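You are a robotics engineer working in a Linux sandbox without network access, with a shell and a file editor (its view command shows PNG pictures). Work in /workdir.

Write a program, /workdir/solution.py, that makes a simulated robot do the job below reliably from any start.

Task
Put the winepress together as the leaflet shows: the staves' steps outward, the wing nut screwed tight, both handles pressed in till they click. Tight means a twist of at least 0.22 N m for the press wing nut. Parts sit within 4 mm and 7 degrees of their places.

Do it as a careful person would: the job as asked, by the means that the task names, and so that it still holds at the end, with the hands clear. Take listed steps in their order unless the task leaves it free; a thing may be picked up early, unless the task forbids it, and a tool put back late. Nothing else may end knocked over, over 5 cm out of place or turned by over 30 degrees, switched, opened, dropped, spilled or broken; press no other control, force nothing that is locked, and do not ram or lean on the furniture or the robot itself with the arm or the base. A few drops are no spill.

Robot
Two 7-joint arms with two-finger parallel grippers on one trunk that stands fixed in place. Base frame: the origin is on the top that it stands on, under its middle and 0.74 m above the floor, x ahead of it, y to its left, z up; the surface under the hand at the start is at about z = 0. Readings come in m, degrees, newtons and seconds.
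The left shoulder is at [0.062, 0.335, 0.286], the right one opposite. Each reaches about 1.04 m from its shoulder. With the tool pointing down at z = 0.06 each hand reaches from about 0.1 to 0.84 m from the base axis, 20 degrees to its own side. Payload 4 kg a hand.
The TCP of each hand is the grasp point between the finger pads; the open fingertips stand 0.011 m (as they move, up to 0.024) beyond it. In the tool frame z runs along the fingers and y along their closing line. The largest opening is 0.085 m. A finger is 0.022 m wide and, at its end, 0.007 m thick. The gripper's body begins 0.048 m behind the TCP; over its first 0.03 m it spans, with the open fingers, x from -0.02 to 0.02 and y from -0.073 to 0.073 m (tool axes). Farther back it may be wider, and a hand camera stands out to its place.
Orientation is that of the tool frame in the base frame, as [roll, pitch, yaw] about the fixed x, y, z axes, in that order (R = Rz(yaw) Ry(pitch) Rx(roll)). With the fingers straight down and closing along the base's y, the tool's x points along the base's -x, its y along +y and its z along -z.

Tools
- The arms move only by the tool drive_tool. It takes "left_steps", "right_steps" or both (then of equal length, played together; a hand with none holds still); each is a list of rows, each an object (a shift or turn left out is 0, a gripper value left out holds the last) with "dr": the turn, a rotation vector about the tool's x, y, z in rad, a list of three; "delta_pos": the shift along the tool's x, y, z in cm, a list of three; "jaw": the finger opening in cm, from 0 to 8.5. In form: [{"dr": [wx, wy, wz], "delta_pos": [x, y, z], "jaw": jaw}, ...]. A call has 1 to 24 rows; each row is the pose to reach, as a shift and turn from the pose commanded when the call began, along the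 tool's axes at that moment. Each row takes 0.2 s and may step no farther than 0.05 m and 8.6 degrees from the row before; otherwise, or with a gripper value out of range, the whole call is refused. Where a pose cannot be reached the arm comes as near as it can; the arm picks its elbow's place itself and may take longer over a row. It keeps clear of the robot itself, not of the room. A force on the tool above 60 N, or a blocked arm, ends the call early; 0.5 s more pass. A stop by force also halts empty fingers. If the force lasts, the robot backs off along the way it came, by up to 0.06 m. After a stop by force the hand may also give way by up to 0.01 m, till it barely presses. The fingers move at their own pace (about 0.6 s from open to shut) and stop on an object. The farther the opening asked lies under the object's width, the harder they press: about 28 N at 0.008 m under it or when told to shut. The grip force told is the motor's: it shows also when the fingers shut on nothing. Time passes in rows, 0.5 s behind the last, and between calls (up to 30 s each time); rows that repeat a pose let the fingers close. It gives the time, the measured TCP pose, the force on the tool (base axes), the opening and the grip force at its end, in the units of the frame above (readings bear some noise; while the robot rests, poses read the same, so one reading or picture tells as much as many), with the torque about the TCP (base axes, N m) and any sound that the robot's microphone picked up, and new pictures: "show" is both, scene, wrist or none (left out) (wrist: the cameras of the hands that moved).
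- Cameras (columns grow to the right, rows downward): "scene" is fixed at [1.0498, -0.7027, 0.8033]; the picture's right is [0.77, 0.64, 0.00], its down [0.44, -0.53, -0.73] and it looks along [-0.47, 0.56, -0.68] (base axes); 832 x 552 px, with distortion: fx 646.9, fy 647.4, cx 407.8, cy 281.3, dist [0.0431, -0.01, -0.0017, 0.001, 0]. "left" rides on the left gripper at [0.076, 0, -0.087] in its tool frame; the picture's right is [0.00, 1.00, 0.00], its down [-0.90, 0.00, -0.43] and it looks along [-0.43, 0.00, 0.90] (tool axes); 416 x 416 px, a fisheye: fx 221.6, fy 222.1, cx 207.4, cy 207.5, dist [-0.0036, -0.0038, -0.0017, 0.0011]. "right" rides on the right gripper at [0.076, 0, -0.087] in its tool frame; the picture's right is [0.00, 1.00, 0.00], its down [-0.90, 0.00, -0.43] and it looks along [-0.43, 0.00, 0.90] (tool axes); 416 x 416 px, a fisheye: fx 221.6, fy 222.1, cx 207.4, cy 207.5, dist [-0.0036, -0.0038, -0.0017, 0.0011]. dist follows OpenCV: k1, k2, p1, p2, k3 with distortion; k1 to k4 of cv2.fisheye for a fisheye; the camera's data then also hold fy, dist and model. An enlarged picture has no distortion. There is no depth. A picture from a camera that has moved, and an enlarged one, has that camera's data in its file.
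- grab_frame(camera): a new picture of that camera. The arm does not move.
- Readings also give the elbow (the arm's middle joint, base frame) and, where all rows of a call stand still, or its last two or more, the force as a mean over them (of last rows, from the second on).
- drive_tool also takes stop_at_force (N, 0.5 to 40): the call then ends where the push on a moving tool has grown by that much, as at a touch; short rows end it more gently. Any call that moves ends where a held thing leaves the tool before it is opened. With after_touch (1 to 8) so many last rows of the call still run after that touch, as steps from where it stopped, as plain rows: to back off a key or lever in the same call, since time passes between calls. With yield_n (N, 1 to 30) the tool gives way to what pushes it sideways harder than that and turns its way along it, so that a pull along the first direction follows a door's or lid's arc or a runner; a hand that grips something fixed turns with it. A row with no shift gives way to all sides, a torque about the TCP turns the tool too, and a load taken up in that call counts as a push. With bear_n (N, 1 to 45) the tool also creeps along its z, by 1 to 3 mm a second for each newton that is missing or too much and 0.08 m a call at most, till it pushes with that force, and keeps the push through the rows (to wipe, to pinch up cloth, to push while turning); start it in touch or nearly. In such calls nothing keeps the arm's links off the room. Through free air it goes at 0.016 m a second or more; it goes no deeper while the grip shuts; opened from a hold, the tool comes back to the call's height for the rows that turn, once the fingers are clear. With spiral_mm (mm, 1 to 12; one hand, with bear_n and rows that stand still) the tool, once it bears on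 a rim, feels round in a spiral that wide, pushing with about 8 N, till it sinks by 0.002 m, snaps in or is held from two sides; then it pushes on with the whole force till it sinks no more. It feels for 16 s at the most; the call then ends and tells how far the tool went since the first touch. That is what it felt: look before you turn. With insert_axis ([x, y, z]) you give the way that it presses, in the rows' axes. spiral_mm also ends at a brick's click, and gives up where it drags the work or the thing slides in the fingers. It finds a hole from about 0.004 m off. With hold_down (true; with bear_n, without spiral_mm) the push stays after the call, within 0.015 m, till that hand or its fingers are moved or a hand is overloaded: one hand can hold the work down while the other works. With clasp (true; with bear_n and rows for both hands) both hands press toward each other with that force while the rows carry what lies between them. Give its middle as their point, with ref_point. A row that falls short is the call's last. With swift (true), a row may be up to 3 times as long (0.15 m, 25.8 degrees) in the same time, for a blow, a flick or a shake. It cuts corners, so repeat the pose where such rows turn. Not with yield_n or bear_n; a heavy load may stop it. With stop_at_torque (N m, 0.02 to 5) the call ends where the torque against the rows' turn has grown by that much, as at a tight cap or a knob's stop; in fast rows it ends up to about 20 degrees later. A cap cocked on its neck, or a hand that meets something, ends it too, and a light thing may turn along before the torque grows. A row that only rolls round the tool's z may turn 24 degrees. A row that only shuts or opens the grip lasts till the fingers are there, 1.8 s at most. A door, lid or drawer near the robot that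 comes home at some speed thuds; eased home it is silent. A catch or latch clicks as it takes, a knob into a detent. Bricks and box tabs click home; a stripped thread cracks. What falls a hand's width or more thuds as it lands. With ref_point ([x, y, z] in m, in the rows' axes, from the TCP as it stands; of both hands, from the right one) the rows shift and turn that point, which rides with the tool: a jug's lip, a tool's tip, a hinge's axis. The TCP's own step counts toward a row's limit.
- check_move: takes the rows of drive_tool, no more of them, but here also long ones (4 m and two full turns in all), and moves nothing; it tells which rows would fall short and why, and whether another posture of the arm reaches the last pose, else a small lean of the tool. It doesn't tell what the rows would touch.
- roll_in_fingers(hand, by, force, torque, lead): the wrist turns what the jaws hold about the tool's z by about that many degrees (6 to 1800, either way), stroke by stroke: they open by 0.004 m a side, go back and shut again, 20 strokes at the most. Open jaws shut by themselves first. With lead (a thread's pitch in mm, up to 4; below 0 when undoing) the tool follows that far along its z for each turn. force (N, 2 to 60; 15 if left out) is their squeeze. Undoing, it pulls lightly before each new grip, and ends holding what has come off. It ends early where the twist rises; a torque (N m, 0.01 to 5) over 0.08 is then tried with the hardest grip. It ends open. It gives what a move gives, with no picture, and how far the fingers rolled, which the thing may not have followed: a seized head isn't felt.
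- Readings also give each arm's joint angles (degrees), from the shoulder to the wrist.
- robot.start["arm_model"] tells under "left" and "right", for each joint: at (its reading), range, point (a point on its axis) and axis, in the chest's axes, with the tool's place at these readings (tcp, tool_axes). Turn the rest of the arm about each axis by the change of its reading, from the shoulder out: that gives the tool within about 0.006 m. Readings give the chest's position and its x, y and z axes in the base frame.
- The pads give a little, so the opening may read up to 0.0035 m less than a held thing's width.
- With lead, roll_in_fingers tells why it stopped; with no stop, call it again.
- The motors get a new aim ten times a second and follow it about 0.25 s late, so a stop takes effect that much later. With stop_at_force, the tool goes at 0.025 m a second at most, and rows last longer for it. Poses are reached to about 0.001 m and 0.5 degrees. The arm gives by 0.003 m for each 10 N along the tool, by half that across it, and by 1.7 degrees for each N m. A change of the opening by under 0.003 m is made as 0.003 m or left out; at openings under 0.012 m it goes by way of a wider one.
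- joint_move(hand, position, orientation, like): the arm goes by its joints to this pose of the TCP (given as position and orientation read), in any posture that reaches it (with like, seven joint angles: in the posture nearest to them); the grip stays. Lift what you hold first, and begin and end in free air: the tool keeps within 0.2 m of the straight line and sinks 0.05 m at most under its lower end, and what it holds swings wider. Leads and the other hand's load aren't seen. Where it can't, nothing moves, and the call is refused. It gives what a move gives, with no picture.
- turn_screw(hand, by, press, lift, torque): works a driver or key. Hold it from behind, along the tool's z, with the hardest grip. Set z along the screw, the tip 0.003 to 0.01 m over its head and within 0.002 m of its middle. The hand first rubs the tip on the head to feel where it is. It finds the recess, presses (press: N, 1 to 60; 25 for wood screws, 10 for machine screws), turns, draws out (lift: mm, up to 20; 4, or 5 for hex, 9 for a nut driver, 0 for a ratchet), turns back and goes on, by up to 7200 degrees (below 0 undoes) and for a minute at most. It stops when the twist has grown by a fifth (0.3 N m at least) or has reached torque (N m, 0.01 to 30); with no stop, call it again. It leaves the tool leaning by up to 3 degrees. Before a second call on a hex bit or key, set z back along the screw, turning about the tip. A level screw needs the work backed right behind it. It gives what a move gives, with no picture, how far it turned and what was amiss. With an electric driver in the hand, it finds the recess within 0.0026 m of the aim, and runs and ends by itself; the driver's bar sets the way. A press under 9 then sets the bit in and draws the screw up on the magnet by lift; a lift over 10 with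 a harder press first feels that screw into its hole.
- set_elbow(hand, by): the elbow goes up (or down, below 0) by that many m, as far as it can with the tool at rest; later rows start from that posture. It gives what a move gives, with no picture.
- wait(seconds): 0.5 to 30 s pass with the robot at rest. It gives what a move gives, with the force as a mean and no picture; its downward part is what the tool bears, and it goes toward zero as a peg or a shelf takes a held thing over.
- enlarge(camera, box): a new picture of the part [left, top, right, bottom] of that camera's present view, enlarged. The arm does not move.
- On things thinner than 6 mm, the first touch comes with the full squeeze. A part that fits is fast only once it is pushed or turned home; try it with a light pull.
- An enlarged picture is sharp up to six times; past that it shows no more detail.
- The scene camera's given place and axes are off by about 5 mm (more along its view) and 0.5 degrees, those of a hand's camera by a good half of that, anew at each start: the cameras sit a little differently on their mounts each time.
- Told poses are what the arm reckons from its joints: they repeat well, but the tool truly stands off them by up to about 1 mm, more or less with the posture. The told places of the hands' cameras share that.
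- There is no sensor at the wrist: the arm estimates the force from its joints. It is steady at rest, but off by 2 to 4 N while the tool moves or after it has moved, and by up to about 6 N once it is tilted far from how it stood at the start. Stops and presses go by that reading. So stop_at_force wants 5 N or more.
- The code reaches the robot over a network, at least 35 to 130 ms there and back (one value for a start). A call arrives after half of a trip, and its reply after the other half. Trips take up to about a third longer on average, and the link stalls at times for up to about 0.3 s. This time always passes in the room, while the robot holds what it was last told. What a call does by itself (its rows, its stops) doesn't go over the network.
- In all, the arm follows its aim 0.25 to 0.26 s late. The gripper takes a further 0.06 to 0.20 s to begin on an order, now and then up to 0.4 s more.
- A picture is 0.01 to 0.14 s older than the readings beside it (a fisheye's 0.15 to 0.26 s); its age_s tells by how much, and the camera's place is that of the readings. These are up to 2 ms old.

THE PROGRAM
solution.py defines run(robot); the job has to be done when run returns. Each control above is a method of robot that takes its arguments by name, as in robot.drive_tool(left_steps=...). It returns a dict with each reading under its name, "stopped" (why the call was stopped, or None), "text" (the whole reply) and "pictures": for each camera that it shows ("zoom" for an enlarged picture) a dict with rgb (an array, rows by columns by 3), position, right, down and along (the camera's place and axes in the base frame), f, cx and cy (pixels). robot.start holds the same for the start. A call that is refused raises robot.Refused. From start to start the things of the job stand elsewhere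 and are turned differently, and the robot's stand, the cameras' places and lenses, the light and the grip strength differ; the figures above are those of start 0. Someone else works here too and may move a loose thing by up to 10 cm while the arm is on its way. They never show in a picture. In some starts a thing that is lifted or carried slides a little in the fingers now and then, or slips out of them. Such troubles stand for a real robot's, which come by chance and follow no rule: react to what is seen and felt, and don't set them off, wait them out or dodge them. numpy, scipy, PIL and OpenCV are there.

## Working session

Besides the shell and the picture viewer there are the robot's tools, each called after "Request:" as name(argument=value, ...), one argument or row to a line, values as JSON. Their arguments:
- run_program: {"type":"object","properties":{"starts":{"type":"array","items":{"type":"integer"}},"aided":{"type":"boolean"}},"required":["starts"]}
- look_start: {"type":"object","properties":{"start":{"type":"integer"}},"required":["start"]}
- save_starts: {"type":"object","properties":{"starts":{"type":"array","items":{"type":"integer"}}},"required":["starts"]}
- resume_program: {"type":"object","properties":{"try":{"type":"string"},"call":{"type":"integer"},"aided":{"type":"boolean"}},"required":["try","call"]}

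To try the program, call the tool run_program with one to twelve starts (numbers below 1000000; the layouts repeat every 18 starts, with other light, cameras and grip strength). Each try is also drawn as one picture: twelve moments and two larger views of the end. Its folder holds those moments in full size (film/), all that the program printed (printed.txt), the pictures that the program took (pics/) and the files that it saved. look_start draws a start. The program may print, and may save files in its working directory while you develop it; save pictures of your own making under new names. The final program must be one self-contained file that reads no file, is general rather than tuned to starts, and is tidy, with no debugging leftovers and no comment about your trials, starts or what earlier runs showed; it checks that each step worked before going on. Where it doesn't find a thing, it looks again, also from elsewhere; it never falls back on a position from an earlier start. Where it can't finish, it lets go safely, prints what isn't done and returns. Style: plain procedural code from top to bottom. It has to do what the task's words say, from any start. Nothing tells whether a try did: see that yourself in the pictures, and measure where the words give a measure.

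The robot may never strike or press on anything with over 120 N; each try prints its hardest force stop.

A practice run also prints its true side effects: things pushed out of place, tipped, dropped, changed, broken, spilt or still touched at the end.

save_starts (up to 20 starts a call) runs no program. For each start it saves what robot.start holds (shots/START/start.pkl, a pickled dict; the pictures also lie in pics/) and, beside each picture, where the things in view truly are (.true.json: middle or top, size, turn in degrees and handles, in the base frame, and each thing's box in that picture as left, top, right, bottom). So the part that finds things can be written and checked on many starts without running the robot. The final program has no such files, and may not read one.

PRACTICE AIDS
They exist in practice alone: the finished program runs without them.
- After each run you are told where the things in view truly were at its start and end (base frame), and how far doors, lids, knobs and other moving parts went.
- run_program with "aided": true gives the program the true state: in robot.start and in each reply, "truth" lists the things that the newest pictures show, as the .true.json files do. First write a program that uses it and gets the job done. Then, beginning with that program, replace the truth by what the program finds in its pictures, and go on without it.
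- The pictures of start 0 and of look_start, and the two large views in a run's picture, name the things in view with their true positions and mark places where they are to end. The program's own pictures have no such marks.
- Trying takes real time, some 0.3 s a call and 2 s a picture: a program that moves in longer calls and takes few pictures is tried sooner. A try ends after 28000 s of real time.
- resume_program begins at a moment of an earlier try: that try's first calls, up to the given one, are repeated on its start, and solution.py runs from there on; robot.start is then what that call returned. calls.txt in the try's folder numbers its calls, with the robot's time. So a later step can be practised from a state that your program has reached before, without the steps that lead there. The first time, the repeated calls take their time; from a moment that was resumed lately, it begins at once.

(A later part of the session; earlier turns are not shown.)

```bash
cd /workdir/dev; cat e_arm.py f_find.py
```

```text
# ---------------------------------------------------------------- arms

HANDS = ('left', 'right')
CAMERAS = HANDS + ('scene',)
UPPER_ARM, FOREARM = 0.4208, 0.3143
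DOWN = np.diag([1.0, -1.0, -1.0])
LINK = {}
READ = {}
ARM = {}
LENS = {}
WORLD = []
FITTED = []
MISTAKEN = []
HEARD = set()


class Trouble(Exception):
    """A step did not work out."""


def other(hand):
    return HANDS[1 - HANDS.index(hand)]


def hand_for(point):
    return 'left' if point[1] > 0 else 'right'


def tool(hand):
    angles = READ[hand + '_orientation']
    return frame(READ[hand + '_position'], Rotation.from_euler('xyz', angles, degrees=True).as_matrix())


def opening(hand):
    return READ[hand + '_opening']


def force(hand):
    return np.array(READ[hand + '_force'], float)


def act(control, **arguments):
    """Calls one of the robot's controls and keeps the readings and the held parts' poses up to date."""
    reply = getattr(LINK['robot'], control)(**arguments)
    READ.update(reply)
    for line_of_text in reply['text'].splitlines():
        if line_of_text.startswith('heard'):
            HEARD.update(re.findall('[a-z]+', line_of_text))
    for hand in HANDS:
        if ARM[hand]['held']:
            ARM[hand]['held']['pose'] = tool(hand) @ ARM[hand]['grip']
    return reply


def connect(robot):
    for store in (LINK, READ, WORLD, FITTED, MISTAKEN, HEARD):
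        store.clear()
    LINK['robot'] = robot
    READ.update(robot.start)
    reset_mounts()
    for camera, picture in robot.start['pictures'].items():
        LENS[camera] = make_view(picture, camera)
    for hand in HANDS:
        shoulder = np.array(robot.start['arm_model'][hand]['point'][1]) + READ['chest position']
        ARM[hand] = dict(aim=tool(hand), held=None, grip=None, shoulder=shoulder,
                         eye=inverse(tool(hand)) @ LENS[hand]['told'])


def pointing(position, yaw, lean=(0, 0, 0)):
    """A tool pose: fingers down, the camera on the side given by yaw, then leaned by a turn vector."""
    return frame(position, turn(lean) @ turn(Z * yaw) @ DOWN)


def wrist_of(pose):
    return pose[:3, 3] - 0.3095 * pose[:3, 2]


def bearing(hand, pose):
    return heading(wrist_of(pose) - ARM[hand]['shoulder'])


def yaw_and_lean(hand, pose):
    """The inverse of pointing, with the yaw that lies within the last joint's range."""
    lean = swing(-Z, pose[:3, 2])
    ahead = bearing(hand, pose)
    return ahead + wrap(heading(lean.T @ pose[:3, 0]) - ahead), turn_vector(lean)


def posture(hand, pose):
    """The joint angles (degrees) that reach a pose with the elbow up, and the arm's stretch."""
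    span = wrist_of(pose) - ARM[hand]['shoulder']
    stretch, upper, fore = np.linalg.norm(span), UPPER_ARM, FOREARM
    elbow = np.arccos(np.clip((stretch ** 2 - upper ** 2 - fore ** 2) / (2 * upper * fore), -1, 1))
    shoulder = angle_between(span, Z) - np.arctan2(fore * np.sin(elbow), upper + fore * np.cos(elbow))
    local = (turn(Z * heading(span)) @ turn(Y * (shoulder + elbow))).T @ pose[:3, :3]
    twist, bend = heading(local[:, 2]), angle_between(local[:, 2], Z)
    roll = wrap(heading((turn(Z * twist) @ turn(Y * bend)).T @ local[:, 0]) - np.pi)
    side = np.sign(ARM[hand]['shoulder'][1])
    return np.array([-side * heading(span), shoulder, 0, elbow, side * twist, bend, side * roll]) / DEG, stretch


def strain(hand, pose):
    """How awkward a pose is for the arm: 0 is easy, 1 or more is out of reach."""
    angles, stretch = posture(hand, pose)
    return max(0, (stretch - 0.66) / 0.058, (0.31 - stretch) / 0.06, (angles[5] - 100) / 14, (28 - angles[5]) / 20,
               (abs(angles[4]) - 50) / 50, (abs(angles[6]) - 110) / 50)


def eased(hand, pose):
    """The pose, with the tool leaned away from the shoulder as far as the arm needs to reach it."""
    lean = turn(DEG * level(bearing(hand, pose) - np.pi / 2))
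    for _ in range(40):
        if distance(wrist_of(pose), ARM[hand]['shoulder']) > 0.72:
            pose = frame(pose[:3, 3], lean @ pose[:3, :3])
    return pose


def between(hand, start, goal, step=0.04, swivel=7.3 * DEG):
    """Poses along the straight way from start to goal, the goal included."""
    (yaw0, lean0), (yaw1, lean1) = yaw_and_lean(hand, start), yaw_and_lean(hand, goal)
    angle = abs(yaw1 - yaw0) + distance(lean0, lean1)
    count = int(max(1, np.ceil(distance(start[:3, 3], goal[:3, 3]) / step), np.ceil(angle / swivel)))
    return [pointing(start[:3, 3] + s * (goal[:3, 3] - start[:3, 3]), yaw0 + s * (yaw1 - yaw0),
                     lean0 + s * (lean1 - lean0)) for s in np.arange(1, count + 1) / count]


def rows_to(hand, poses):
    steps = [inverse(ARM[hand]['aim']) @ pose for pose in poses]
    return [dict(delta_pos=(100 * s[:3, 3]).tolist(), dr=turn_vector(s).tolist()) for s in steps]


def drive(hand, poses, jaw=None, **options):
    """Drives through the poses, in as many calls as it takes; gives the last reply."""
    arm = ARM[hand]
    while True:
        batch, poses = poses[:24], poses[24:]
        rows = rows_to(hand, batch)
        if jaw is not None:
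            rows[0]['jaw'] = float(np.clip(100 * jaw, 0, 8.5))
        reply = act('drive_tool', **{hand + '_steps': rows}, **options)
        arm['aim'] = tool(hand) if reply['stopped'] or 'bear_n' in options else batch[-1]
        if arm['held'] and opening(hand) < arm['width'] - 5 * MM:
            lost, arm['held'] = arm['held'], None
            forget(lost)
            LINK['last'] = middle_of(lost)
            raise Trouble(f'the {NAME[lost["kind"]]} slipped out of the fingers')
        if reply['stopped'] or not poses:
            return reply


def settle(hand):
    """In free air the tool stands where it was told to, so its reading mends the reckoned aim."""
    miss = inverse(ARM[hand]['aim']) @ tool(hand)
    far = np.linalg.norm(miss[:3, 3]) > 1.5 * MM or np.linalg.norm(turn_vector(miss)) > 0.8 * DEG
    share = 1.0 if far else 0.3
    ARM[hand]['aim'] = ARM[hand]['aim'] @ frame(share * miss[:3, 3], turn(share * turn_vector(miss)))


def go(hand, *goals, jaw=None, step=0.04):
    """Moves through free air along straight lines."""
    poses, start = [], ARM[hand]['aim']
    for goal in goals:
        poses += between(hand, start, goal, step)
        start = goal
    reply = drive(hand, poses + poses[-1:], jaw)
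    settle(hand)
    if reply['stopped']:
        raise Trouble(f'the {hand} arm was stopped: {reply["stopped"]}')


def set_jaw(hand, jaw):
    drive(hand, [ARM[hand]['aim']], jaw)


def swing_to(hand, pose):
    """Goes to a pose high over the table by the joints, into the elbow-up posture."""
    angles = Rotation.from_matrix(pose[:3, :3]).as_euler('xyz', degrees=True)
    act('joint_move', hand=hand, position=pose[:3, 3].tolist(), orientation=angles.tolist(),
        like=posture(hand, pose)[0].tolist())
    ARM[hand]['aim'] = tool(hand)


def home(hand):
    return pointing((0.46, np.sign(ARM[hand]['shoulder'][1]) * 0.32, 0.41), 0)


def rise():
    """Takes both hands from wherever they start up and over to their homes."""
    for hand in HANDS:
        drive(hand, [shifted(tool(hand), Z * share * (0.42 - tool(hand)[2, 3])) for share in np.arange(1, 6) / 5])
    for hand in HANDS:
        swing_to(hand, home(hand))


# ---------------------------------------------------------------- looking

def eye_of(camera, pose=None):
    """A camera's told pose, now or with its hand at the given pose."""
    if camera == 'scene':
        return LENS[camera]['told']
    return (tool(camera) if pose is None else pose) @ ARM[camera]['eye']


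def aiming(hand, target, yaw, tilt, away):
    """The tool pose from which the hand's camera has the target in the middle of its picture."""
    pose = pointing((0, 0, 0), yaw, tilt * level(yaw + np.pi / 2))
    return shifted(pose, target - carry(eye_of(hand, pose), Z * away))


def robot_solids(camera):
    solids = []
    for hand in HANDS:
        boxes = hand_boxes(opening(hand))
        solids += placed(boxes[:11] if hand == camera else boxes, tool(hand))
        joints = [ARM[hand]['shoulder'], np.array(READ[hand + '_elbow']), wrist_of(tool(hand))]
        for a, b in zip(joints[:-1], joints[1:]):
            solids.append(drum(50, -40, distance(a, b) / MM + 40, frame(a, swing(Z, b - a)), 8))
    return solids


def look(camera, points=None, margin=10 * MM):
    """A new view: the camera's whole picture, or the part around the points, enlarged."""
    if points is None:
        picture = act('grab_frame', camera=camera)['pictures'][camera]
        return make_view(picture, camera, robot_solids(camera))
    lens = dict(LENS[camera], told=eye_of(camera))
    around = np.vstack([np.atleast_2d(points) + s * margin * axis for axis in lens['told'][:3, :2].T for s in (1, -1)])
    uv, size = project(lens, around), np.array(lens['image'].shape[1::-1])
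    low, high = np.clip(uv.min(0), 0, size), np.clip(uv.max(0), 0, size)
    half = np.minimum(max((high - low).max() / 2, 30), size / 2)
    middle = np.clip((low + high) / 2, half, size - half)
    picture = act('enlarge', camera=camera, box=[int(v) for v in np.r_[middle - half, middle + half]])['pictures']['zoom']
    return make_view(picture, camera, robot_solids(camera))


def extent(body):
    """Points that span a body, in the base frame."""
    return carry(body['pose'], body['model']['edges'][::3, :3])


# ---------------------------------------------------------------- searching the table

WAYS = 8
TILE = 0.2
LAYER = 16 * MM
TILES = [np.array([x, y, 0]) for x in (0.3, 0.5, 0.7) for y in (-0.7, -0.5, -0.3, -0.1, 0.1, 0.3, 0.5)]
FLAT = np.array([5 * MM, 5 * MM, 1e-5, 1e-4, 1e-4, 0.2])
LOOSE = np.array([4 * MM, 4 * MM, 3 * MM, 0.1, 0.1, 0.2])
KIT = dict(stave=10, wide=1, narrow=1, plate=1, block=2, collar=1, nut=1, handle=2)

# The ways a part can rest: its lean as a turn vector, and the range and step of its yaw, in degrees.
ERECT = (0, 0, 0)
USUAL = dict(stave=[(ERECT, 360, 15)], wide=[(ERECT, 180, 5)], narrow=[(ERECT, 180, 5)], plate=[(ERECT, 1, 1)],
             block=[(ERECT, 90, 10)], collar=[(ERECT, 1, 1)], nut=[(ERECT, 180, 6), ((0, 15, 0), 360, 8)],
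             handle=[(ERECT, 1, 1), ((0, 84, 0), 360, 10)])
FALLEN = dict(stave=[(lean, 360, 5) for lean in ((0, -90, 0), (0, 95, 0), (90, 0, 0), (-90, 0, 0))],
              block=[((90, 0, 0), 180, 10)], handle=[((0, 65, 0), 360, 10), ((0, 103, 0), 360, 10)])


def edge_maps(view, scale):
    """For each of a few directions, how much more edge a pixel has than its surroundings."""
    image = cv2.GaussianBlur(view['image'], (0, 0), max(0.4, 0.5 * MM * scale))
    light = image.mean(-1, keepdims=True) + 40
    gx, gy = (cv2.Sobel(image, cv2.CV_32F, k, 1 - k) / 8 / light for k in (1, 0))
    xx, yy, xy = (gx * gx).sum(-1), (gy * gy).sum(-1), (gx * gy).sum(-1)
    strength = np.sqrt(np.hypot(xx - yy, 2 * xy))
    strength = strength ** 2 / (strength ** 2 + 0.025 ** 2)
    way = 0.5 * np.arctan2(2 * xy, xx - yy) + np.pi / 2
    maps = []
    for k in range(WAYS):
        response = strength * np.cos(way - k * np.pi / WAYS) ** 8
        maps.append(cv2.GaussianBlur(response, (0, 0), max(0.6, 1.0 * MM * scale))
                    - cv2.GaussianBlur(response, (0, 0), max(3, 7 * MM * scale)))
    return np.array(maps, np.float32)


def lay_out(view, middle, grid, margin):
    """Prepares a view for matching round middle: its edge maps, to be laid on level planes."""
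    scale = view['f'][0] / distance(camera_pose(view)[:3, 3], middle)
    pad = int(margin / grid)
    count = int(TILE / grid) + 1
    steps = (np.arange(count + 2 * pad) - pad - (count - 1) / 2) * grid
    plane = middle + np.stack(np.broadcast_arrays(steps[:, None], steps[None], 0.0), -1)
    return dict(view=view, maps=edge_maps(view, scale), plane=plane, pad=pad, count=count, grid=grid,
                middle=middle, layers={})


def layer(sheet, height):
    key = round(height / MM)
    if key not in sheet['layers']:
        view = sheet['view']
        uv = project(view, sheet['plane'] + Z * height)
        inside = in_picture(view, uv)
        u, v = np.moveaxis(np.round(uv).astype(int) * inside[..., None], -1, 0)
        sheet['layers'][key] = sheet['maps'][:, v, u] * inside
    return sheet['layers'][key]


def match_over_tile(sheet, model, pose, floors):
    """How well a model, turned and raised as pose says, matches at each place of the tile."""
    view, count = sheet['view'], sheet['count']
    pose, eye = shifted(pose, sheet['middle']), camera_pose(view)[:3, 3]
    own_eye = carry(inverse(pose), eye)
    edges = outline(model, own_eye)
    edges = edges[np.random.RandomState(0).permutation(len(edges))[:220]]
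    edges = edges[~hidden(edges[:, :3], own_eye, model['solids'])][:110]
    points, tangents = carry(pose, edges[:, :3]), edges[:, 3:] @ pose[:3, :3].T
    along = project(view, points + MM * tangents) - project(view, points)
    ways = np.round(np.arctan2(along[:, 1], along[:, 0]) * WAYS / np.pi).astype(int) % WAYS
    weights = np.linalg.norm(np.cross(unit(points - eye), tangents), axis=1).astype(np.float32)
    heights = np.round(points[:, 2] / LAYER) * LAYER
    points = eye + (points - eye) * ((heights - eye[2]) / (points[:, 2] - eye[2]))[:, None]
    cells = np.round((points - sheet['middle'])[:, :2] / sheet['grid']).astype(int) + sheet['pad']
    total = np.zeros((len(floors), count, count), np.float32)
    for (i, j), height, way, weight in zip(cells, heights, ways, weights):
        if weight > 0.4 and 0 <= min(i, j) and max(i, j) <= 2 * sheet['pad']:
            for score, floor in zip(total, floors):
                score += layer(sheet, height + floor)[way, i:i + count, j:j + count]
    return total / max(np.sum(weights > 0.4), 12)


def match_poses(sheets, model, poses, floors):
    return np.array([np.mean([match_over_tile(s, model, pose, floors) for s in sheets], 0) for pose in poses])


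def guesses(sheets, model, poses, floors, most):
    """The best few places of a model in a tile, as pairs of score and pose."""
    scores, sheet = match_poses(sheets, model, poses, floors), sheets[0]
    scores = scores.reshape(-1, *scores.shape[2:])
    best = scores.max(0)
    peaks = np.argwhere(best >= cv2.dilate(best, np.ones((9, 9))))
    found = []
    for i, j in sorted(peaks, key=lambda p: -best[p[0], p[1]])[:most]:
        which, floor = divmod(scores[:, i, j].argmax(), len(floors))
        place = sheet['plane'][i + sheet['pad'], j + sheet['pad']] + Z * floors[floor]
        found.append((best[i, j], shifted(poses[which], place)))
    return found


def spins(stop, step, start=0):
    """Turns about z, in degrees, as poses."""
    return [upright((0, 0, 0), yaw * DEG) for yaw in np.arange(start, stop, step)]


def resting(kind, lean):
    """The pose of a part that lies on a level top over the origin, leaned by a turn vector in degrees."""
    pose, model = frame(rotation=turn(np.multiply(lean, DEG))), MODEL[kind]
    return shifted(pose, -np.r_[carry(pose, model['middle'])[:2], carry(pose, model['points'])[:, 2].min()])


def new_body(kind, pose, freedom=None):
    return dict(make_body(MODEL[kind], pose, freedom), kind=kind)


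def known(*kinds):
    return [body for body in WORLD if body['kind'] in kinds]


def fitted(kind):
    """The poses, in the stand's frame, of the parts of this kind that are in place."""
    return [pose for name, pose in FITTED if name == kind]


def the_stand():
    return known('stand')[0]


def forget(body):
    WORLD[:] = [b for b in WORLD if b is not body]


def all_but(*bodies):
    return [b for b in WORLD if not any(b is body for body in bodies)]


def points_of(body):
    return carry(body['pose'], body['model']['points'])


def middle_of(body):
    return carry(body['pose'], body['model']['middle'])


def overlapping(body):
    """Whether a body stands where a known thing already is."""
    for rival in known('stand', 'leaflet', 'tub', *KIT):
        apart = distance(middle_of(body), middle_of(rival))
        if apart < body['model']['radius'] + rival['model']['radius']:
            depth = min(gap(carry(inverse(a['pose']), points_of(b)), a['model']['solids'], 0.0)
                        for a, b in ((body, rival), (rival, body)))
            if depth < -4.5 * MM or apart < 12 * MM:
                return True
    return False


def merit(views, body):
    """How sure it is that a body is there: its support, less where little of it can be seen."""
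    share, count = support(views, body, known('stand', 'leaflet', 'tub', *KIT))
    whole = len(views) * (len(body['model']['edges']) + 2 * len(body['model']['turned']))
    return share * min(1, count / (0.35 * whole))


def match_stand(stand, views):
    """Sets the stand where the views show it; gives the place that each view by itself would choose."""
    sheets = [lay_out(view, stand['pose'][:3, 3], 1.5 * MM, 0.2) for view in views]
    poses = spins(36, 3)
    peaks = [match_poses([sheet], stand['model'], poses, [0]).max((1, 2, 3)) for sheet in sheets]
    pose = poses[np.sum(peaks, 0).argmax()]
    places = [guesses([sheet], stand['model'], [pose], [0], 1)[0][1][:3, 3] for sheet in sheets]
    stand['pose'] = shifted(pose, np.median(places, 0))
    return places


def face_spout(stand, views):
    """Turns the stand by whole sockets till its spout is where the views show it."""
    spout = frame((0, -92 * MM, 38 * MM), turn(X * 90 * DEG))
    turns = [dict(stand, pose=stand['pose'] @ spin) for spin in spins(360, 36)]
    stand['pose'] = max(turns, key=lambda s: support(views, new_body('spout', s['pose'] @ spout), [s])[0]
                        + 3 * support(views, s)[0])['pose']


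def find_furnishings(views):
    """The mats, the leaflet and the tub, from each camera's whole picture."""
    found = {kind: [] for kind in ('mat', 'rack', 'leaflet', 'tub')}
    for middle in TILES:
        sheets = [lay_out(views[camera], middle, 4 * MM, 0.36) for camera in (hand_for(middle), 'scene')]
        for kind in found:
            found[kind] += guesses(sheets, MODEL[kind], spins(13, 2, -12), [0], 2)
    for kind, places in found.items():
        bodies = [new_body(kind, pose, FLAT) for _, pose in sorted(places, key=lambda p: -p[0])[:5]]
        for body in bodies:
            fit(list(views.values()), [body], [8 * MM, 5 * MM, 3 * MM], WORLD)
        bodies = [b for b in bodies if all(distance(middle_of(b), middle_of(m)) > 0.15 for m in WORLD)]
        WORLD.extend(sorted([b for b in bodies if b['support'] > 0.4], key=lambda b: -b['support'])[:1])


def candidates(views, middle, kinds, fallen):
    """Parts of these kinds that may lie in the tile round middle, fitted to the views."""
    sheets = [lay_out(view, middle, 2 * MM, 0.11) for view in views]
    found = []
    for kind in kinds:
        for lean, period, step in USUAL[kind] + FALLEN.get(kind, []) * fallen:
            poses = [spin @ resting(kind, lean) for spin in spins(period, step)]
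            for score, pose in guesses(sheets, MODEL[kind], poses, [0, MAT_TOP], 2 + kinds[kind]):
                body = dict(new_body(kind, pose, LOOSE), views=views, score=score)
                if score > 0.07 and not overlapping(body):
                    fit(views, [body], [3 * MM, 2 * MM, 1.2 * MM], WORLD)
                    found.append(body)
    return found


def missing():
    counts = {kind: count - len(known(kind)) - len(fitted(kind)) for kind, count in KIT.items()}
    return {kind: count for kind, count in counts.items() if count > 0}


def admit(found, least):
    """Adds the most convincing candidates to the known things, as far as such parts are missing."""
    for body in found:
        doubts = sum(kind == body['kind'] and distance(place, middle_of(body)) < 0.02 for kind, place in MISTAKEN)
        body['merit'] = merit(body['views'], body) + body['score'] - 0.25 * doubts if body['support'] > 0.45 else 0
    for body in sorted(found, key=lambda b: -b['merit']):
        if body['merit'] > least and body['kind'] in missing() and not overlapping(body):
            WORLD.append(body)


def spot_stand(stand, views):
    """Sets the stand roughly where whole pictures show it."""
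    found = []
    for middle in TILES:
        if abs(middle[1]) < 0.35:
            sheets = [lay_out(view, middle, 4 * MM, 0.24) for view in views]
            found += guesses(sheets, stand['model'], spins(36, 12), [0], 1)
    stand['pose'] = max(found, key=lambda guess: guess[0])[1]


def calibrate():
    """Finds the stand, and from views all round it, how the cameras sit on their mounts."""
    stand = new_body('stand', frame(), FLAT)
    for _ in range(3):
        reset_mounts()
        spot_stand(stand, [look(camera) for camera in CAMERAS])
        views = [look(camera, extent(stand), 20 * MM) for camera in CAMERAS]
        middle = stand['pose'][:3, 3] + 0.07 * Z
        for hand in HANDS:
            for yaw, tilt in ((-80, 0), (0, -15), (0, 15), (80, 0)):
                yaw = bearing(hand, pointing(middle, 0)) + yaw * DEG
                go(hand, eased(hand, aiming(hand, middle, yaw, tilt * DEG, 0.3)))
                views.append(look(hand, extent(stand)))
            go(hand, home(hand))
        for view, place in zip(views, match_stand(stand, views)):
            view['nudge'][:3] = (stand['pose'][:3, 3] - place).clip(-0.02, 0.02) @ view['told'][:3, :3]
        fit(views, [stand], [3 * MM, 3 * MM, 2 * MM, 1.2 * MM, 1.2 * MM], cameras=CAMERAS, nudged=True)
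        if min(support([view], stand)[0] for view in views) > 0.5:
            face_spout(stand, views)
            WORLD.append(stand)
            return
    raise Trouble('the stand was not found')


def find_press():
    """With the hands at home, finds the stand and what is built on it again."""
    stand = the_stand()
    for attempt in range(3):
        trial = dict(stand, freedom=FLAT)
        if attempt:
            spot_stand(trial, [look(camera) for camera in CAMERAS])
        views = [look(camera, extent(trial), 20 * MM) for camera in CAMERAS]
        if attempt:
            match_stand(trial, views)
        fit(views, [trial], [3 * MM, 2 * MM, 1.2 * MM], all_but(stand), nudged=True)
        if attempt:
            face_spout(trial, views)
        if trial['support'] > 0.55:
            return move_press(trial['pose'])
    raise Trouble('the stand is not to be seen')


def move_press(pose):
    """Notes a new pose of the stand; a part that rides on it goes along."""
    stand = the_stand()
    change = pose @ inverse(stand['pose'])
    for body in WORLD:
        if body is stand or body.get('riding'):
            body['pose'] = change @ body['pose']


def tile_views(middle):
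    corners = [middle + (i * half, j * half, z) for half, z in ((0.14, 0), (0.1, 0.11))
               for i in (1, -1) for j in (1, -1)]
    return [look(camera, corners, 0) for camera in (hand_for(middle), 'scene')]


def survey():
    """Finds the furnishings and the parts on the mats; each holder of the rack is taken to hold a stave."""
    find_furnishings({camera: look(camera) for camera in CAMERAS})
    for rack in known('rack'):
        WORLD.extend(new_body('stave', rack['pose'] @ frame((x * MM, y * MM, MAT_TOP))) for x, y in HOLDERS)
    found = []
    for mat in known('rack', 'mat'):
        for middle in carry(mat['pose'], [(x, y, 0) for x in (-0.115, 0.085) for y in (-0.1, 0.1)]):
            found += candidates(tile_views(middle), middle, missing(), False)
    admit(found, 0.7)


def search(kind, near):
    """Looks all over the table, from near outward, for a part: first from home, then from above each tile."""
    tiles = sorted([near * (1, 1, 0)] + TILES, key=lambda middle: distance(middle[:2], near[:2]))
    for close in (False, True):
        found = []
        for middle in tiles:
            if close:
                hand = hand_for(middle)
                yaw = bearing(hand, pointing(middle, 0))
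                cross(hand, eased(hand, aiming(hand, middle, yaw, -20 * DEG, 0.42)))
            found += candidates(tile_views(middle), middle, {kind: 1}, True)
            admit(found, 1.05)
            if known(kind):
                return
        admit(found, 0.75)
        if known(kind):
            return
    raise Trouble(f'the {NAME[kind]} was not found')


def headroom(points, margin):
    """How far the lowest of the points is above the table, or above a mat that is widened by margin."""
    floor = np.zeros(len(points))
    for mat in known('mat', 'rack'):
        size = mat['model']['solids'][0]['reach'][:2] + margin
        floor[(np.abs(carry(inverse(mat['pose']), points)[:, :2]) < size).all(1)] = MAT_TOP
    return (points[:, 2] - floor).min()


def refit(views, body, poses, freedom, reaches=(5 * MM, 3 * MM, 2 * MM, 1.2 * MM)):
    """A copy of the body at the best fit to the views that comes of any of these first guesses."""
    trials = [dict(body, pose=pose, freedom=freedom) for pose in poses]
    for trial in trials:
        fit(views, [trial], reaches, all_but(body))
    return max(trials, key=lambda trial: trial['support'])


def grounded(view, body):
    """One view tells little of a part's distance, so it is fitted again, resting on what is under it."""
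    pose, trials = body['pose'], []
    variants = [(pose, LOOSE * (1, 1, 0.05, 1, 1, 1), 0.0)]
    if tilt_of(pose) < 12 * DEG:
        variants.append((upright(pose[:3, 3], yaw_of(pose)), FLAT, 0.06))
    sight = middle_of(body) - camera_pose(view)[:3, 3]
    for pose, freedom, bonus in variants:
        over = headroom(carry(pose, body['model']['points']), -2 * MM)
        pose = shifted(pose, -over * sight / sight[2]) if abs(over) < 10 * MM else pose
        trial = refit([view], body, [pose], freedom, (3 * MM, 2 * MM, 1.2 * MM))
        trials.append((trial['support'] + bonus, trial))
    return max(trials, key=lambda pair: pair[0])[1]


def sight(hand, body):
    """Mends a loose part's pose from a close look with the hand's camera."""
    kind, middle = body['kind'], middle_of(body)
    view = look(hand, extent(body), 20 * MM)
    forget(body)
    poses = [body['pose'] @ spin for spin in spins(360, 180 if kind == 'stave' else 360)]
    found = [grounded(view, refit([view], body, poses, LOOSE))]
    if merit([view], found[0]) < 0.75:
        found += [grounded(view, trial) for trial in candidates([view], middle * (1, 1, 0), {kind: 1}, True)]
    best = max(found, key=lambda trial: merit([view], trial))
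    if merit([view], best) < 0.55:
        MISTAKEN.append((kind, middle))
        raise Trouble(f'the {NAME[kind]} is not where it was seen')
    body['pose'] = best['pose']
    WORLD.append(body)
```

```bash
cd /workdir/dev; cat g_plan.py h_task.py
```

```text
# ---------------------------------------------------------------- planning grips and ways

# Where a part can be pinched: the point between the pads, the heading of the closing line in degrees,
# the width there, how far the fingertips reach beyond the point (mm), and a cost for poorer pinches.
PINCHES = dict(stave=[((-3.1, 0, 86), 0, 10.75, 6, 0), ((-3.1, 0, 86), 90, 24, 10, 1.4),
                      ((-1.65, 0, 62), 0, 13.7, 8, 2), ((-1.65, 0, 62), 90, 24, 8, 2)],
               wide=[((79, 0, 7), 90, 13.4, 5.5, 0)], narrow=[((76.5, 0, 7), 90, 13.8, 5.5, 0)],
               plate=[((0, 0, 41), 0, 30, 5, 0)], block=[((0, 0, 18), 0, 43.5, 6, 0)],
               collar=[((0, 0, 4.5), 0, 38, 3, 0)], nut=[((0, 0, 10), 90, 32, 7, 0)],
               handle=[((0, 0, 38), 90, 21.5, 9, 0), ((0, 0, 47), 90, 20, 9, 0.5), ((0, 0, 28), 90, 20, 9, 0.5)])
SYMMETRY = dict(stave=360, wide=180, narrow=180, plate=30, block=90, collar=30, nut=180, handle=30)
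MOST_LEAN = 58 * DEG


def lean_of(pose):
    return angle_between(pose[:3, 2], -Z)


def erect(body):
    return tilt_of(body['pose']) < 30 * DEG


def obstacles(hand, *spared):
    """The solids that this hand has to keep clear of, apart from the table and the mats."""
    solids = placed(hand_boxes(opening(other(hand))), home(other(hand)))
    for body in all_but(ARM[hand]['held'], *spared):
        solids += placed(body['model']['solids'][body['kind'] in ('mat', 'rack'):], body['pose'])
    return solids


def grasps(body):
    """The ways to take a part as it lies: the tool's pose, the part's width there, and a cost."""
    kind, pose = body['kind'], body['pose']
    if kind == 'handle' and not erect(body):
        side = unit(np.cross(Z, pose[:3, 2]))
        pose = frame(pose[:3, 3], np.column_stack([np.cross(side, pose[:3, 2]), side, pose[:3, 2]]))
    slants = np.arange(-24, 25, 12) if erect(body) else np.arange(-120, 121, 7.5)
    flips = spins(360, 180 if SYMMETRY[kind] > 90 or not erect(body) else 360)
    for point, closing, width, beyond, cost in PINCHES[kind]:
        fingers = skin(hand_boxes(width * MM)[:4], 0.05)
        for spin in spins(360, SYMMETRY[kind]):
            pinch = pose @ spin @ upright(np.multiply(point, MM), (closing - 90) * DEG)
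            if abs(pinch[2, 1]) > (0.5 if erect(body) else 0.2):
                continue
            for slant in slants * DEG:
                depth = (beyond - 11 * abs(np.sin(slant)) * erect(body)) * MM - fingertip(width * MM)
                start = pinch @ frame(rotation=turn(Y * slant) @ DOWN) @ frame(Z * depth)
                rise = max(0, 1.3 * MM - headroom(carry(start, fingers), 2 * MM))
                if lean_of(start) < MOST_LEAN and rise < 9 * MM:
                    for flip in flips:
                        yield shifted(start, Z * rise) @ flip, width * MM, cost + rise / 0.012 + abs(slant) * erect(body)


def awkward(hand, pose):
    """The cost of a pose for the arm: its strain, the tool's lean and the last joint's turn."""
    load = strain(hand, pose)
    if load > 0.9 or lean_of(pose) > MOST_LEAN:
        return np.inf
    yaw = wrap(yaw_and_lean(hand, pose)[0] - bearing(hand, pose))
    return 1.5 * load ** 2 + 1.1 * lean_of(pose) + 0.05 * yaw ** 2


def arm_room(hand, pose, solids):
    """How far the arm's two long links stay from the solids with the tool at a pose."""
    shoulder, wrist = ARM[hand]['shoulder'], wrist_of(pose)
    slope = posture(hand, pose)[0][1] * DEG
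    elbow = shoulder + UPPER_ARM * (np.sin(slope) * level(bearing(hand, pose)) + np.cos(slope) * Z)
    return gap(np.vstack([np.linspace(elbow, end, 16) for end in (shoulder, wrist)]), solids, 0.1) - 0.06


def crowding(hand, pose, width, solids):
    """The cost of the hand's nearness to things at a pose, and the opening to use there."""
    closed = gap(carry(pose, hand_points(width)), solids, min(6 * MM, arm_room(hand, pose, solids)))
    choices = []
    for spare, cost in ((12 * MM, 0), (6 * MM, 0.2)):
        room = gap(carry(pose, hand_points(width + spare)), solids, closed)
        cost += np.interp(room / MM, (-3, -0.7, 0, 2.5, 6), (9, 5, 0.8, 0.3, 0), left=np.inf)
        choices.append((cost, width + spare))
    return min(choices)


def release_pose(goal, grip):
    """Where the tool lets go: at the goal, or as much higher as the spindle keeps the palm."""
    pose = goal @ inverse(grip)
    if distance(pose[:2, 3], the_stand()['pose'][:2, 3]) < 25 * MM:
        return shifted(pose, Z * max(0, SPINDLE_TOP - 44 * MM - pose[2, 3]))
    return pose


def ways_to(hand, grip, goals, entry):
    """The goals that a hand can serve with this grip, each with the cost for the arm."""
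    for goal in goals:
        end = goal @ inverse(grip)
        if lean_of(end) < MOST_LEAN:
            yield awkward(hand, shifted(end, Z * entry)) + 0.5 * lean_of(end), goal


def best_plan(bodies, goals, entry):
    """The easiest way to take one of the bodies to one of the goals, entering from so high above; or None."""
    options = []
    for body in bodies:
        for start, width, cost in grasps(body):
            grip = inverse(start) @ body['pose']
            for hand in HANDS:
                first = cost + awkward(hand, start) + (0.4 + 5 * abs(start[1, 3])) * (hand != hand_for(start[:3, 3]))
                if first < np.inf:
                    now = ARM[hand]['aim']
                    first += 0.1 * angle_between(now[:3, 0], start[:3, 0]) + 0.5 * distance(now[:3, 3], start[:3, 3])
                    take = dict(hand=hand, body=body, start=start, width=width, grip=grip)
                    options += [(first + last, take, goal) for last, goal in ways_to(hand, grip, goals, entry)]
    best, least, around = None, np.inf, {}
    for cost, take, goal in sorted(options, key=lambda option: option[0])[:1500]:
        if cost >= least:
            break
        key = take['hand'], id(take['body'])
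        if key not in around:
            around[key] = obstacles(take['hand'], take['body'])
        if 'jaw' not in take:
            take['crowding'], take['jaw'] = crowding(take['hand'], take['start'], take['width'], around[key])
        if cost + take['crowding'] < least:
            end = release_pose(goal, take['grip'])
            cost += take['crowding'] + crowding(take['hand'], end, take['width'], around[key])[0]
            if cost < least:
                best, least = dict(take, goal=goal, cost=cost), cost
    return best


def best_goal(hand, goals, entry):
    """The easiest goal for the part that a hand holds, and the opening that lets it go there; or None."""
    grip, solids = ARM[hand]['grip'], obstacles(hand)
    best, least = None, np.inf
    for cost, goal in sorted(ways_to(hand, grip, goals, entry), key=lambda way: way[0]):
        if cost < least:
            tight, jaw = crowding(hand, release_pose(goal, grip), ARM[hand]['width'], solids)
            if cost + tight < least:
                best, least = (goal, jaw), cost + tight
    return best


def free_spots(body):
    """The few places on the mats that have most room round them."""
    solids = [s for b in all_but(body) for s in placed(b['model']['solids'][b['kind'] in ('mat', 'rack'):], b['pose'])]
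    disc = np.vstack([circle(share * body['model']['radius'] / MM, 5, 16)[:, :3] for share in (0.1, 0.4, 0.7, 1)])
    spots = [carry(mat['pose'], (x * MM, y * MM, MAT_TOP)) for mat in known('mat', 'rack')
             for x in range(-100, 101, 25) for y in range(-80, 81, 20)]
    room = [gap(spot + disc, solids, 0.05) for spot in spots]
    order = np.argsort([0.1 * distance(spot, middle_of(body)) - free for spot, free in zip(spots, room)])
    return [spots[k] for k in order if room[k] > 3 * MM][:12:4]


def layovers(body):
    """Lists of poses in which a part may be set down to take it anew: standing, and lying as it is."""
    kind, up, stages = body['kind'], body['pose'][:3, 2], []
    rests = [frame()] * (kind != 'handle')
    if kind == 'handle':
        rests.append(resting(kind, (0, 84, 0)))
    elif not erect(body):
        rests.append(resting(kind, turn_vector(swing(up, level(heading(up))) @ body['pose'][:3, :3]) / DEG))
    spots = free_spots(body)
    for rest in rests:
        stages.append([shifted(spin, spot) @ rest for spot in spots for spin in spins(360, 40)])
    return stages


def column(hand, pose, height):
    """Poses straight above a pose, up to a height."""
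    count = int(np.ceil((height - pose[2, 3]) / 0.04))
    return [eased(hand, shifted(pose, Z * (height - pose[2, 3]) * (k + 1) / count)) for k in range(count)]


def cross(hand, goal, jaw=None):
    """Rises just high enough and crosses over to above the goal; gives the poses that lead down to it."""
    arm, solids = ARM[hand], obstacles(hand)
    if distance(tool(other(hand))[:3, 3], home(other(hand))[:3, 3]) > 0.02 and goal[2, 3] != home(hand)[2, 3]:
        go_home(other(hand))
    points = hand_points(max(opening(hand), jaw or 0))
    if arm['held']:
        points = np.vstack([points, carry(arm['grip'], arm['held']['model']['points'][::2])])
    lowest = max(arm['aim'][2, 3], goal[2, 3])
    for height in np.arange(lowest, max(lowest, 0.45) + MM, 0.015):
        up, down = [arm['aim']] + column(hand, arm['aim'], height), [goal] + column(hand, goal, height)
        swept = [(pose, carry(pose, points)) for pose in [up[-1]] + between(hand, up[-1], down[-1], 0.02)]
        if all(cloud[:, 2].min() > 0.02 and gap(cloud, solids, 0.013) > 0.012 and arm_room(hand, pose, solids) > 0
               for pose, cloud in swept):
            break
    if len(up) > 1:
        go(hand, *up[1:])
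    go(hand, down[-1], jaw=jaw)
    return down[-2::-1]


def travel(hand, goal, jaw=None):
    way_down = cross(hand, goal, jaw)
    if way_down:
        go(hand, *way_down)


def go_home(hand):
    if distance(tool(hand)[:3, 3], home(hand)[:3, 3]) > 0.005:
        travel(hand, home(hand))


# ---------------------------------------------------------------- taking and setting down

def lower(hand, goal):
    """Feels its way to a pose, slowly at both ends; tells whether it got there without a touch."""
    poses = between(hand, ARM[hand]['aim'], goal, 2.5 * MM)
    if len(poses) > 10:
        poses = poses[:6] + poses[6:-3:4] + poses[-3:]
    return not drive(hand, poses, stop_at_force=8)['stopped']


def take(plan):
    hand, body = plan['hand'], plan['body']
    travel(hand, shifted(plan['start'], 0.025 * Z), plan['jaw'])
    if not lower(hand, plan['start']) and distance(tool(hand)[:3, 3], plan['start'][:3, 3]) > 2 * MM:
        raise Trouble(f'the fingers met something on their way to the {NAME[body["kind"]]}')
    set_jaw(hand, 0)
    if abs(opening(hand) - plan['width']) > 4 * MM:
        set_jaw(hand, max(plan['jaw'], opening(hand) + 8 * MM))
        raise Trouble(f'the fingers missed the {NAME[body["kind"]]}')
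    ARM[hand].update(held=body, grip=plan['grip'], width=opening(hand))
    go(hand, shifted(ARM[hand]['aim'], 0.025 * Z), step=0.01)


def let_go(hand, jaw):
    ARM[hand]['held'] = None
    set_jaw(hand, jaw)
    go(hand, *column(hand, ARM[hand]['aim'], ARM[hand]['aim'][2, 3] + 0.04))


def play_in_fingers(hand, slack):
    """The spread of a held part's pose: it can slide along the pads and swivel between them."""
    axes = tool(hand)[:3, :3]
    lever = ARM[hand]['held']['pose'][:3, 3] - carry(tool(hand), 0.018 * Z)
    spread = np.diag([1.5 * MM * slack, 0.7 * MM, MM * slack, 0.5 * DEG, 3 * DEG * slack, 0.7 * DEG])
    effect = np.block([[axes, np.cross(axes.T, lever).T], [np.zeros((3, 3)), axes]]) @ spread
    return effect @ effect.T


def slid_poses(hand):
    """Poses that a held part may have come to in the fingers."""
    body, pads = ARM[hand]['held'], tool(hand) @ frame(0.018 * Z)
    poses = [shifted(pads @ frame(rotation=turn(Y * angle * DEG)) @ inverse(pads) @ body['pose'], -Z * drop * MM)
             for angle in (0, -8, 8, -16, 16, -26, 26) for drop in (0, 6)]
    if body['kind'] == 'stave':
        poses.append(body['pose'] @ upright((-6.2 * MM, 0, 0), np.pi))
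    return poses


def watch(hand, cameras, target=None):
    """Sees how a held part sits in the fingers and, given a point on the press, where the press stands."""
    body, stand = ARM[hand]['held'], the_stand()
    around = [] if target is None else [target + 0.045 * way for way in (X, -X, Y, -Y, -Z)]
    views = [look(camera, np.vstack([extent(body)] + around)) for camera in cameras]
    part = refit(views, body, [body['pose']], play_in_fingers(hand, 1), FINE)
    if part['support'] < 0.72:
        moved = refit(views, body, slid_poses(hand), play_in_fingers(hand, 2))
        part = moved if moved['support'] > part['support'] + 0.05 else part
    if target is not None:
        fit_with_press(views, body, part)
    if part['support'] < 0.45:
        raise Trouble(f'the {NAME[body["kind"]]} cannot be made out in the fingers')
    body['pose'] = part['pose']
    ARM[hand]['grip'] = inverse(tool(hand)) @ part['pose']


def fit_with_press(views, body, part):
    """Fits part, a copy of the body, together with the press, and notes where the press stands."""
    stand = the_stand()
    press = dict(stand, freedom=FLAT * (0.4, 0.4, 30, 1, 1, 0.15))
    fit(views, [part, press], FINE, all_but(body, stand), nudged=True)
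    if press['support'] < 0.5:
        raise Trouble('the press is not where it was')
    move_press(upright(press['pose'][:3, 3] * (1, 1, 0), yaw_of(press['pose'])))
    part['pose'] = shifted(part['pose'], -Z * press['pose'][2, 3])


def set_down(hand, goals):
    """Puts a held part down on a mat, at the easiest of the goals."""
    arm = ARM[hand]
    choice = best_goal(hand, goals, 0.01)
    if not choice:
        return False
    goal, jaw = choice
    travel(hand, shifted(goal @ inverse(arm['grip']), 0.03 * Z))
    watch(hand, (hand, 'scene'))
    go(hand, shifted(goal @ inverse(arm['grip']), 0.012 * Z))
    lower(hand, shifted(goal @ inverse(arm['grip']), -1.5 * MM * Z))
    let_go(hand, jaw)
    return True


def put_aside(hand):
    body = ARM[hand]['held']
    if not any(set_down(hand, goals) for goals in layovers(body)):
        raise Trouble(f'there is no room to put the {NAME[body["kind"]]} down')


# ---------------------------------------------------------------- building the press

ORDER = ['stave'] * 10 + ['wide', 'narrow', 'plate', 'block', 'block', 'collar', 'nut', 'handle', 'handle']
# Heights over the table: where a part comes to rest when it is put on, and where it first meets the press.
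SEAT = dict(wide=76 * MM, narrow=114 * MM, plate=54.5 * MM, block=99.5 * MM, collar=149.5 * MM, nut=169.8 * MM)
NUT_SEAT = 158.4 * MM
MOUTH = dict(stave=SOCKET_TOP, wide=STAVE_TOP, narrow=STAVE_TOP, handle=NUT_SEAT + 15.8 * MM)
NUT_PITCH = 1.75 * MM
TIGHT = 0.55


def seats(kind):
    """The poses that the next part of a kind may take, and how far above them it enters the press."""
    stand = the_stand()['pose']
    if kind == 'stave':
        places = [spin @ frame((SOCKET_RADIUS, 0, SOCKET_FLOOR)) for spin in spins(360, 36)]
    elif kind == 'handle':
        places = [fitted('nut')[0] @ frame((x * MM, 0, 5.9 * MM)) for x in (-46, 46)]
    else:
        places = [frame(Z * (SEAT[kind] + 25 * MM * len(fitted(kind))))]
    places = [stand @ p for p in places if all(distance(p[:3, 3], q[:3, 3]) > 0.015 for q in fitted(kind))]
    if kind == 'stave':
        shoulder = ARM[hand_for(np.mean([middle_of(b) for b in known('stave')], 0))]['shoulder']
        places = [max(places, key=lambda place: distance(place[:3, 3], shoulder))]
    goals = [upright(p[:3, 3], yaw_of(p)) @ spin for p in places for spin in spins(360, SYMMETRY[kind])]
    return goals, MOUTH.get(kind, SPINDLE_TOP) - goals[0][2, 3]


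def cost_from(body, pose, goals, entry):
    """What it would cost to take a body to one of the goals if it lay at this pose."""
    now, body['pose'] = body['pose'], pose
    plan = best_plan([body], goals, entry)
    body['pose'] = now
    return plan['cost'] if plan else np.inf


def choose(bodies):
    """A plan for one of the bodies: straight to its seat or, if that is too awkward, to a layover."""
    kind = bodies[0]['kind']
    seat_poses, entry = seats(kind)
    plan = best_plan(bodies, seat_poses, entry + 7 * MM)
    for body in bodies[:2]:
        goals, height, onward = seat_poses, entry + 7 * MM, 0
        for poses in layovers(body) if not plan or plan['cost'] > 4 else ():
            costs = np.array([cost_from(body, pose, goals, height) for pose in poses] + [np.inf])
            goals = [pose for pose, cost in zip(poses, costs) if cost < costs.min() + 0.7]
            height, onward = 0.01, onward + costs.min() + 0.7
            relay = best_plan([body], goals, height)
            if relay and (not plan or relay['cost'] + onward < plan['cost']):
                plan = dict(relay, layovers=goals, cost=relay['cost'] + onward)
    if not plan:
        raise Trouble(f'no grip was found for the {NAME[kind]}')
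    return plan


def fetch(kind):
    """Gets a part into a hand, gripped so that it can go to its seat; gives the hand."""
    for _ in range(4):
        if not known(kind):
            search(kind, LINK.get('last', the_stand()['pose'][:3, 3]))
        plan = choose(known(kind))
        LINK['last'] = middle_of(plan['body'])
        travel(plan['hand'], eased(plan['hand'], shifted(plan['start'], 0.05 * Z)), plan['jaw'])
        sight(plan['hand'], plan['body'])
        plan = choose([plan['body']])
        take(plan)
        if 'layovers' not in plan:
            return plan['hand']
        if not set_down(plan['hand'], plan['layovers']):
            put_aside(plan['hand'])
    raise Trouble(f'the {NAME[kind]} could not be gripped the right way')


def push_in(hand, end):
    """Lowers the held part to the tool pose end, feeling round if it catches; tells whether it got there."""
    arm = ARM[hand]
    lower(hand, shifted(end, -2 * MM * Z))
    if tool(hand)[2, 3] - end[2, 3] > 3 * MM:
        drive(hand, [arm['aim']] * 2, bear_n=8, spiral_mm=4, insert_axis=(-arm['aim'][2, :3]).tolist())
        if tool(hand)[2, 3] - end[2, 3] > MM:
            lower(hand, shifted(arm['aim'], Z * (end[2, 3] - 2 * MM - arm['aim'][2, 3])))
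    return tool(hand)[2, 3] - end[2, 3] < 3 * MM


def insert(hand):
    """Puts the held part into its seat and lets it go; gives that seat in the stand's frame."""
    arm, stand = ARM[hand], the_stand()
    kind = arm['held']['kind']
    goals, entry = seats(kind)
    choice = best_goal(hand, goals, entry + 7 * MM)
    if not choice:
        put_aside(hand)
        raise Trouble(f'the {NAME[kind]} sat awry in the fingers')
    seat, jaw = inverse(stand['pose']) @ choice[0], choice[1]

    def above(height):
        pose = shifted(stand['pose'] @ seat @ inverse(arm['grip']), Z * (entry + height))
        if strain(hand, pose) > 1 or np.linalg.norm(turn_vector(inverse(planned) @ pose)) > 30 * DEG:
            raise Trouble(f'the {NAME[kind]} has turned in the fingers')
        return pose

    planned, mouth = choice[0] @ inverse(arm['grip']), choice[0][:3, 3] + Z * entry
    cross(hand, above(7 * MM))
    watch(hand, ('scene', other(hand)), mouth)
    for attempt in range(3):
        go(hand, *column(hand, above(7 * MM), arm['aim'][2, 3])[::-1], above(7 * MM))
        watch(hand, CAMERAS if attempt or kind in ('wide', 'narrow', 'handle') else (hand, 'scene'), mouth)
        go(hand, above(3.5 * MM))
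        if push_in(hand, release_pose(stand['pose'] @ seat, arm['grip'])):
            let_go(hand, jaw)
            return seat
    raise Trouble(f'the {NAME[kind]} would not go in')


def check_seat(hand, body, seat):
    """Makes sure by sight that a part sits in its seat; from then on it rides with the press."""
    stand = the_stand()
    freedom = LOOSE * (0.4, 0.4, 0.7, 0.3, 0.3, 0.2)
    for cameras, heights in (((hand, 'scene'), (0,)), (CAMERAS, (0, 6, 12, 18))):
        body['pose'] = stand['pose'] @ seat
        views = [look(camera, extent(body), 20 * MM) for camera in cameras]
        part = refit(views, body, [shifted(body['pose'], Z * h * MM) for h in heights], freedom, FINE)
        fit_with_press(views, body, part)
        body['pose'] = part['pose']
        miss = inverse(stand['pose'] @ seat) @ part['pose']
        if part['support'] > 0.5 and np.linalg.norm(miss[:3, 3]) < 3.3 * MM and tilt_of(miss) < 5 * DEG:
            body['riding'] = True
            return
        go_home(hand)
    raise Trouble(f'the {NAME[body["kind"]]} is not seated')


def twist(hand):
    return READ[hand + '_torque'][2]


def turn_nut(hand, angle, step, **options):
    """Turns the gripped nut clockwise by rows of step; tells whether the torque stopped it."""
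    start = ARM[hand]['aim']
    poses = [start @ frame(Z * a * NUT_PITCH / (2 * np.pi), turn(Z * a)) for a in np.arange(step, angle + DEG / 2, step)]
    return bool(drive(hand, poses, **options)['stopped'])


def tighten(hand, angle):
    """Turns the nut slowly, through about the angle at most; tells whether it got tight."""
    end = yaw_and_lean(hand, tool(hand))[0] - angle
    while yaw_and_lean(hand, tool(hand))[0] > end:
        if turn_nut(hand, 20 * DEG, DEG, stop_at_torque=0.35) or twist(hand) > 0.35:
            for _ in range(7):
                drive(hand, [ARM[hand]['aim'] @ frame(rotation=turn(Z * 0.8 * DEG))] * 3)
                if twist(hand) > TIGHT and act('wait', seconds=0.5) and twist(hand) > TIGHT:
                    return True
    return False


def see_nut(hand, nut):
    views = [look(hand, extent(nut)), look('scene', extent(the_stand()))]
    freedom = np.array([MM, MM, MM, 0.01, 0.01, 0.2])
    part = refit(views, nut, [nut['pose']], freedom)
    if part['support'] < 0.8:
        part = refit(views, nut, [nut['pose'] @ spin for spin in spins(180, 12)], freedom)
    fit_with_press(views, nut, part)
    if part['support'] < 0.5:
        raise Trouble('the wing nut is not to be seen')
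    nut['pose'] = upright(part['pose'][:3, 3], yaw_of(part['pose']))


def screw_nut(nut):
    """Runs the nut down by half turns, gripping its hub between the wings, and tightens it."""
    hand = min(HANDS, key=lambda h: strain(h, pointing(nut['pose'][:3, 3] + 0.05 * Z, 0)) + 0.1 * (h != 'left'))
    stopped = False
    for _ in range(26):
        hub = nut['pose'][:3, 3] + 26.5 * MM * Z
        ahead = bearing(hand, pointing(hub, 0))
        wings = 60 * DEG + wrap(yaw_of(nut['pose']) - ahead - 60 * DEG, np.pi)
        start = pointing(hub, ahead + wings)
        travel(hand, shifted(start, 0.012 * Z), 44 * MM)
        if not lower(hand, start):
            raise Trouble('the fingers came down on the wing nut')
        set_jaw(hand, 0)
        if abs(opening(hand) - 32 * MM) > 2.5 * MM:
            set_jaw(hand, opening(hand) + 10 * MM)
            raise Trouble('the fingers missed the hub of the wing nut')
        angle = min(180 * DEG, wings + 90 * DEG)
        if stopped or nut['pose'][2, 3] < NUT_SEAT + 1.5 * MM:
            tight, stopped = tighten(hand, angle - 10 * DEG), False
        else:
            tight, stopped = False, turn_nut(hand, angle, 10 * DEG, stop_at_torque=0.6)
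        nut['pose'] = shifted(tool(hand), -26.5 * MM * Z) @ frame(rotation=DOWN) @ upright((0, 0, 0), 24 * DEG * tight)
        set_jaw(hand, 44 * MM)
        go(hand, shifted(ARM[hand]['aim'], 0.03 * Z))
        see_nut(hand, nut)
        if tight and nut['pose'][2, 3] < NUT_SEAT + 1.5 * MM:
            return
    raise Trouble('the wing nut did not get tight')


def press_handle(handle):
    """Presses a handle home with the shut fingers, harder step by step till it clicks."""
    top = carry(handle['pose'], 51.5 * MM * Z)
    hand = min(HANDS, key=lambda h: distance(ARM[h]['shoulder'], top) + 0.1 * (ARM[h]['aim'][2, 3] > 0.4))
    pose = eased(hand, pointing(top + 0.05 * Z, bearing(hand, pointing(top, 0))))
    pose = frame(top + 5 * MM * Z, pose[:3, :3]) @ frame(-Z * fingertip(0))
    travel(hand, shifted(pose, 0.015 * Z), 0)
    go(hand, pose)
    idle = force(hand)[2]
    for depth in np.arange(3, 60, 2.5) * MM:
        clicked = 'snap' in HEARD
        reply = drive(hand, [shifted(pose, -Z * depth)] * 3)
        if clicked or reply['stopped'] or force(hand)[2] - idle > 50 or tool(hand)[2, 3] < pose[2, 3] - 0.011:
            break
    go(hand, shifted(pose, 0.015 * Z), step=0.015)
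    if 'snap' not in HEARD:
        raise Trouble('the handle did not click')


def add_part(kind):
    """Brings the next part to its place on the press and makes it fast."""
    stand = the_stand()
    holding = [hand for hand in HANDS if ARM[hand]['held']]
    riding = [body for body in known(kind) if body.get('riding')]
    if riding:
        body = riding[0]
    else:
        hand = holding[0] if holding else fetch(kind)
        body = ARM[hand]['held']
        HEARD.clear()
        check_seat(hand, body, insert(hand))
    if kind == 'nut':
        screw_nut(body)
    if kind == 'handle' and 'snap' not in HEARD:
        press_handle(body)
    place = inverse(stand['pose']) @ body['pose']
    forget(body)
    FITTED.append((kind, place))
    stand['model'] = joined(stand['model'], body['model'], place)


def withdraw():
    for hand in sorted(HANDS, key=lambda h: tool(h)[2, 3]):
        ARM[hand]['aim'] = tool(hand)
        go_home(hand)


def build(kind):
    """Adds one part; after a mishap it steps back, looks at the press again and tries anew."""
    for attempt in range(8):
        try:
            if attempt:
                withdraw()
                find_press()
            for hand in HANDS:
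                if ARM[hand]['held'] and attempt % 3 == 2:
                    put_aside(hand)
            return add_part(kind)
        except Trouble as trouble:
            print(f'Trying again: {trouble}.')
    raise Trouble(f'the {NAME[kind]} could not be fitted')


def run(robot):
    connect(robot)
    try:
        rise()
        calibrate()
        survey()
        for kind in ORDER:
            build(kind)
    except (Trouble, robot.Refused) as trouble:
        left = [NAME[kind] for kind in ORDER[len(FITTED):]]
        print(f'Stopped: {trouble}. Not done: {", ".join(left)}.')
    for hand in HANDS:
        try:
            if ARM[hand]['held']:
                put_aside(hand)
            go_home(hand)
        except (Trouble, robot.Refused) as trouble:
            print(f'The {hand} hand could not be cleared: {trouble}.')
```

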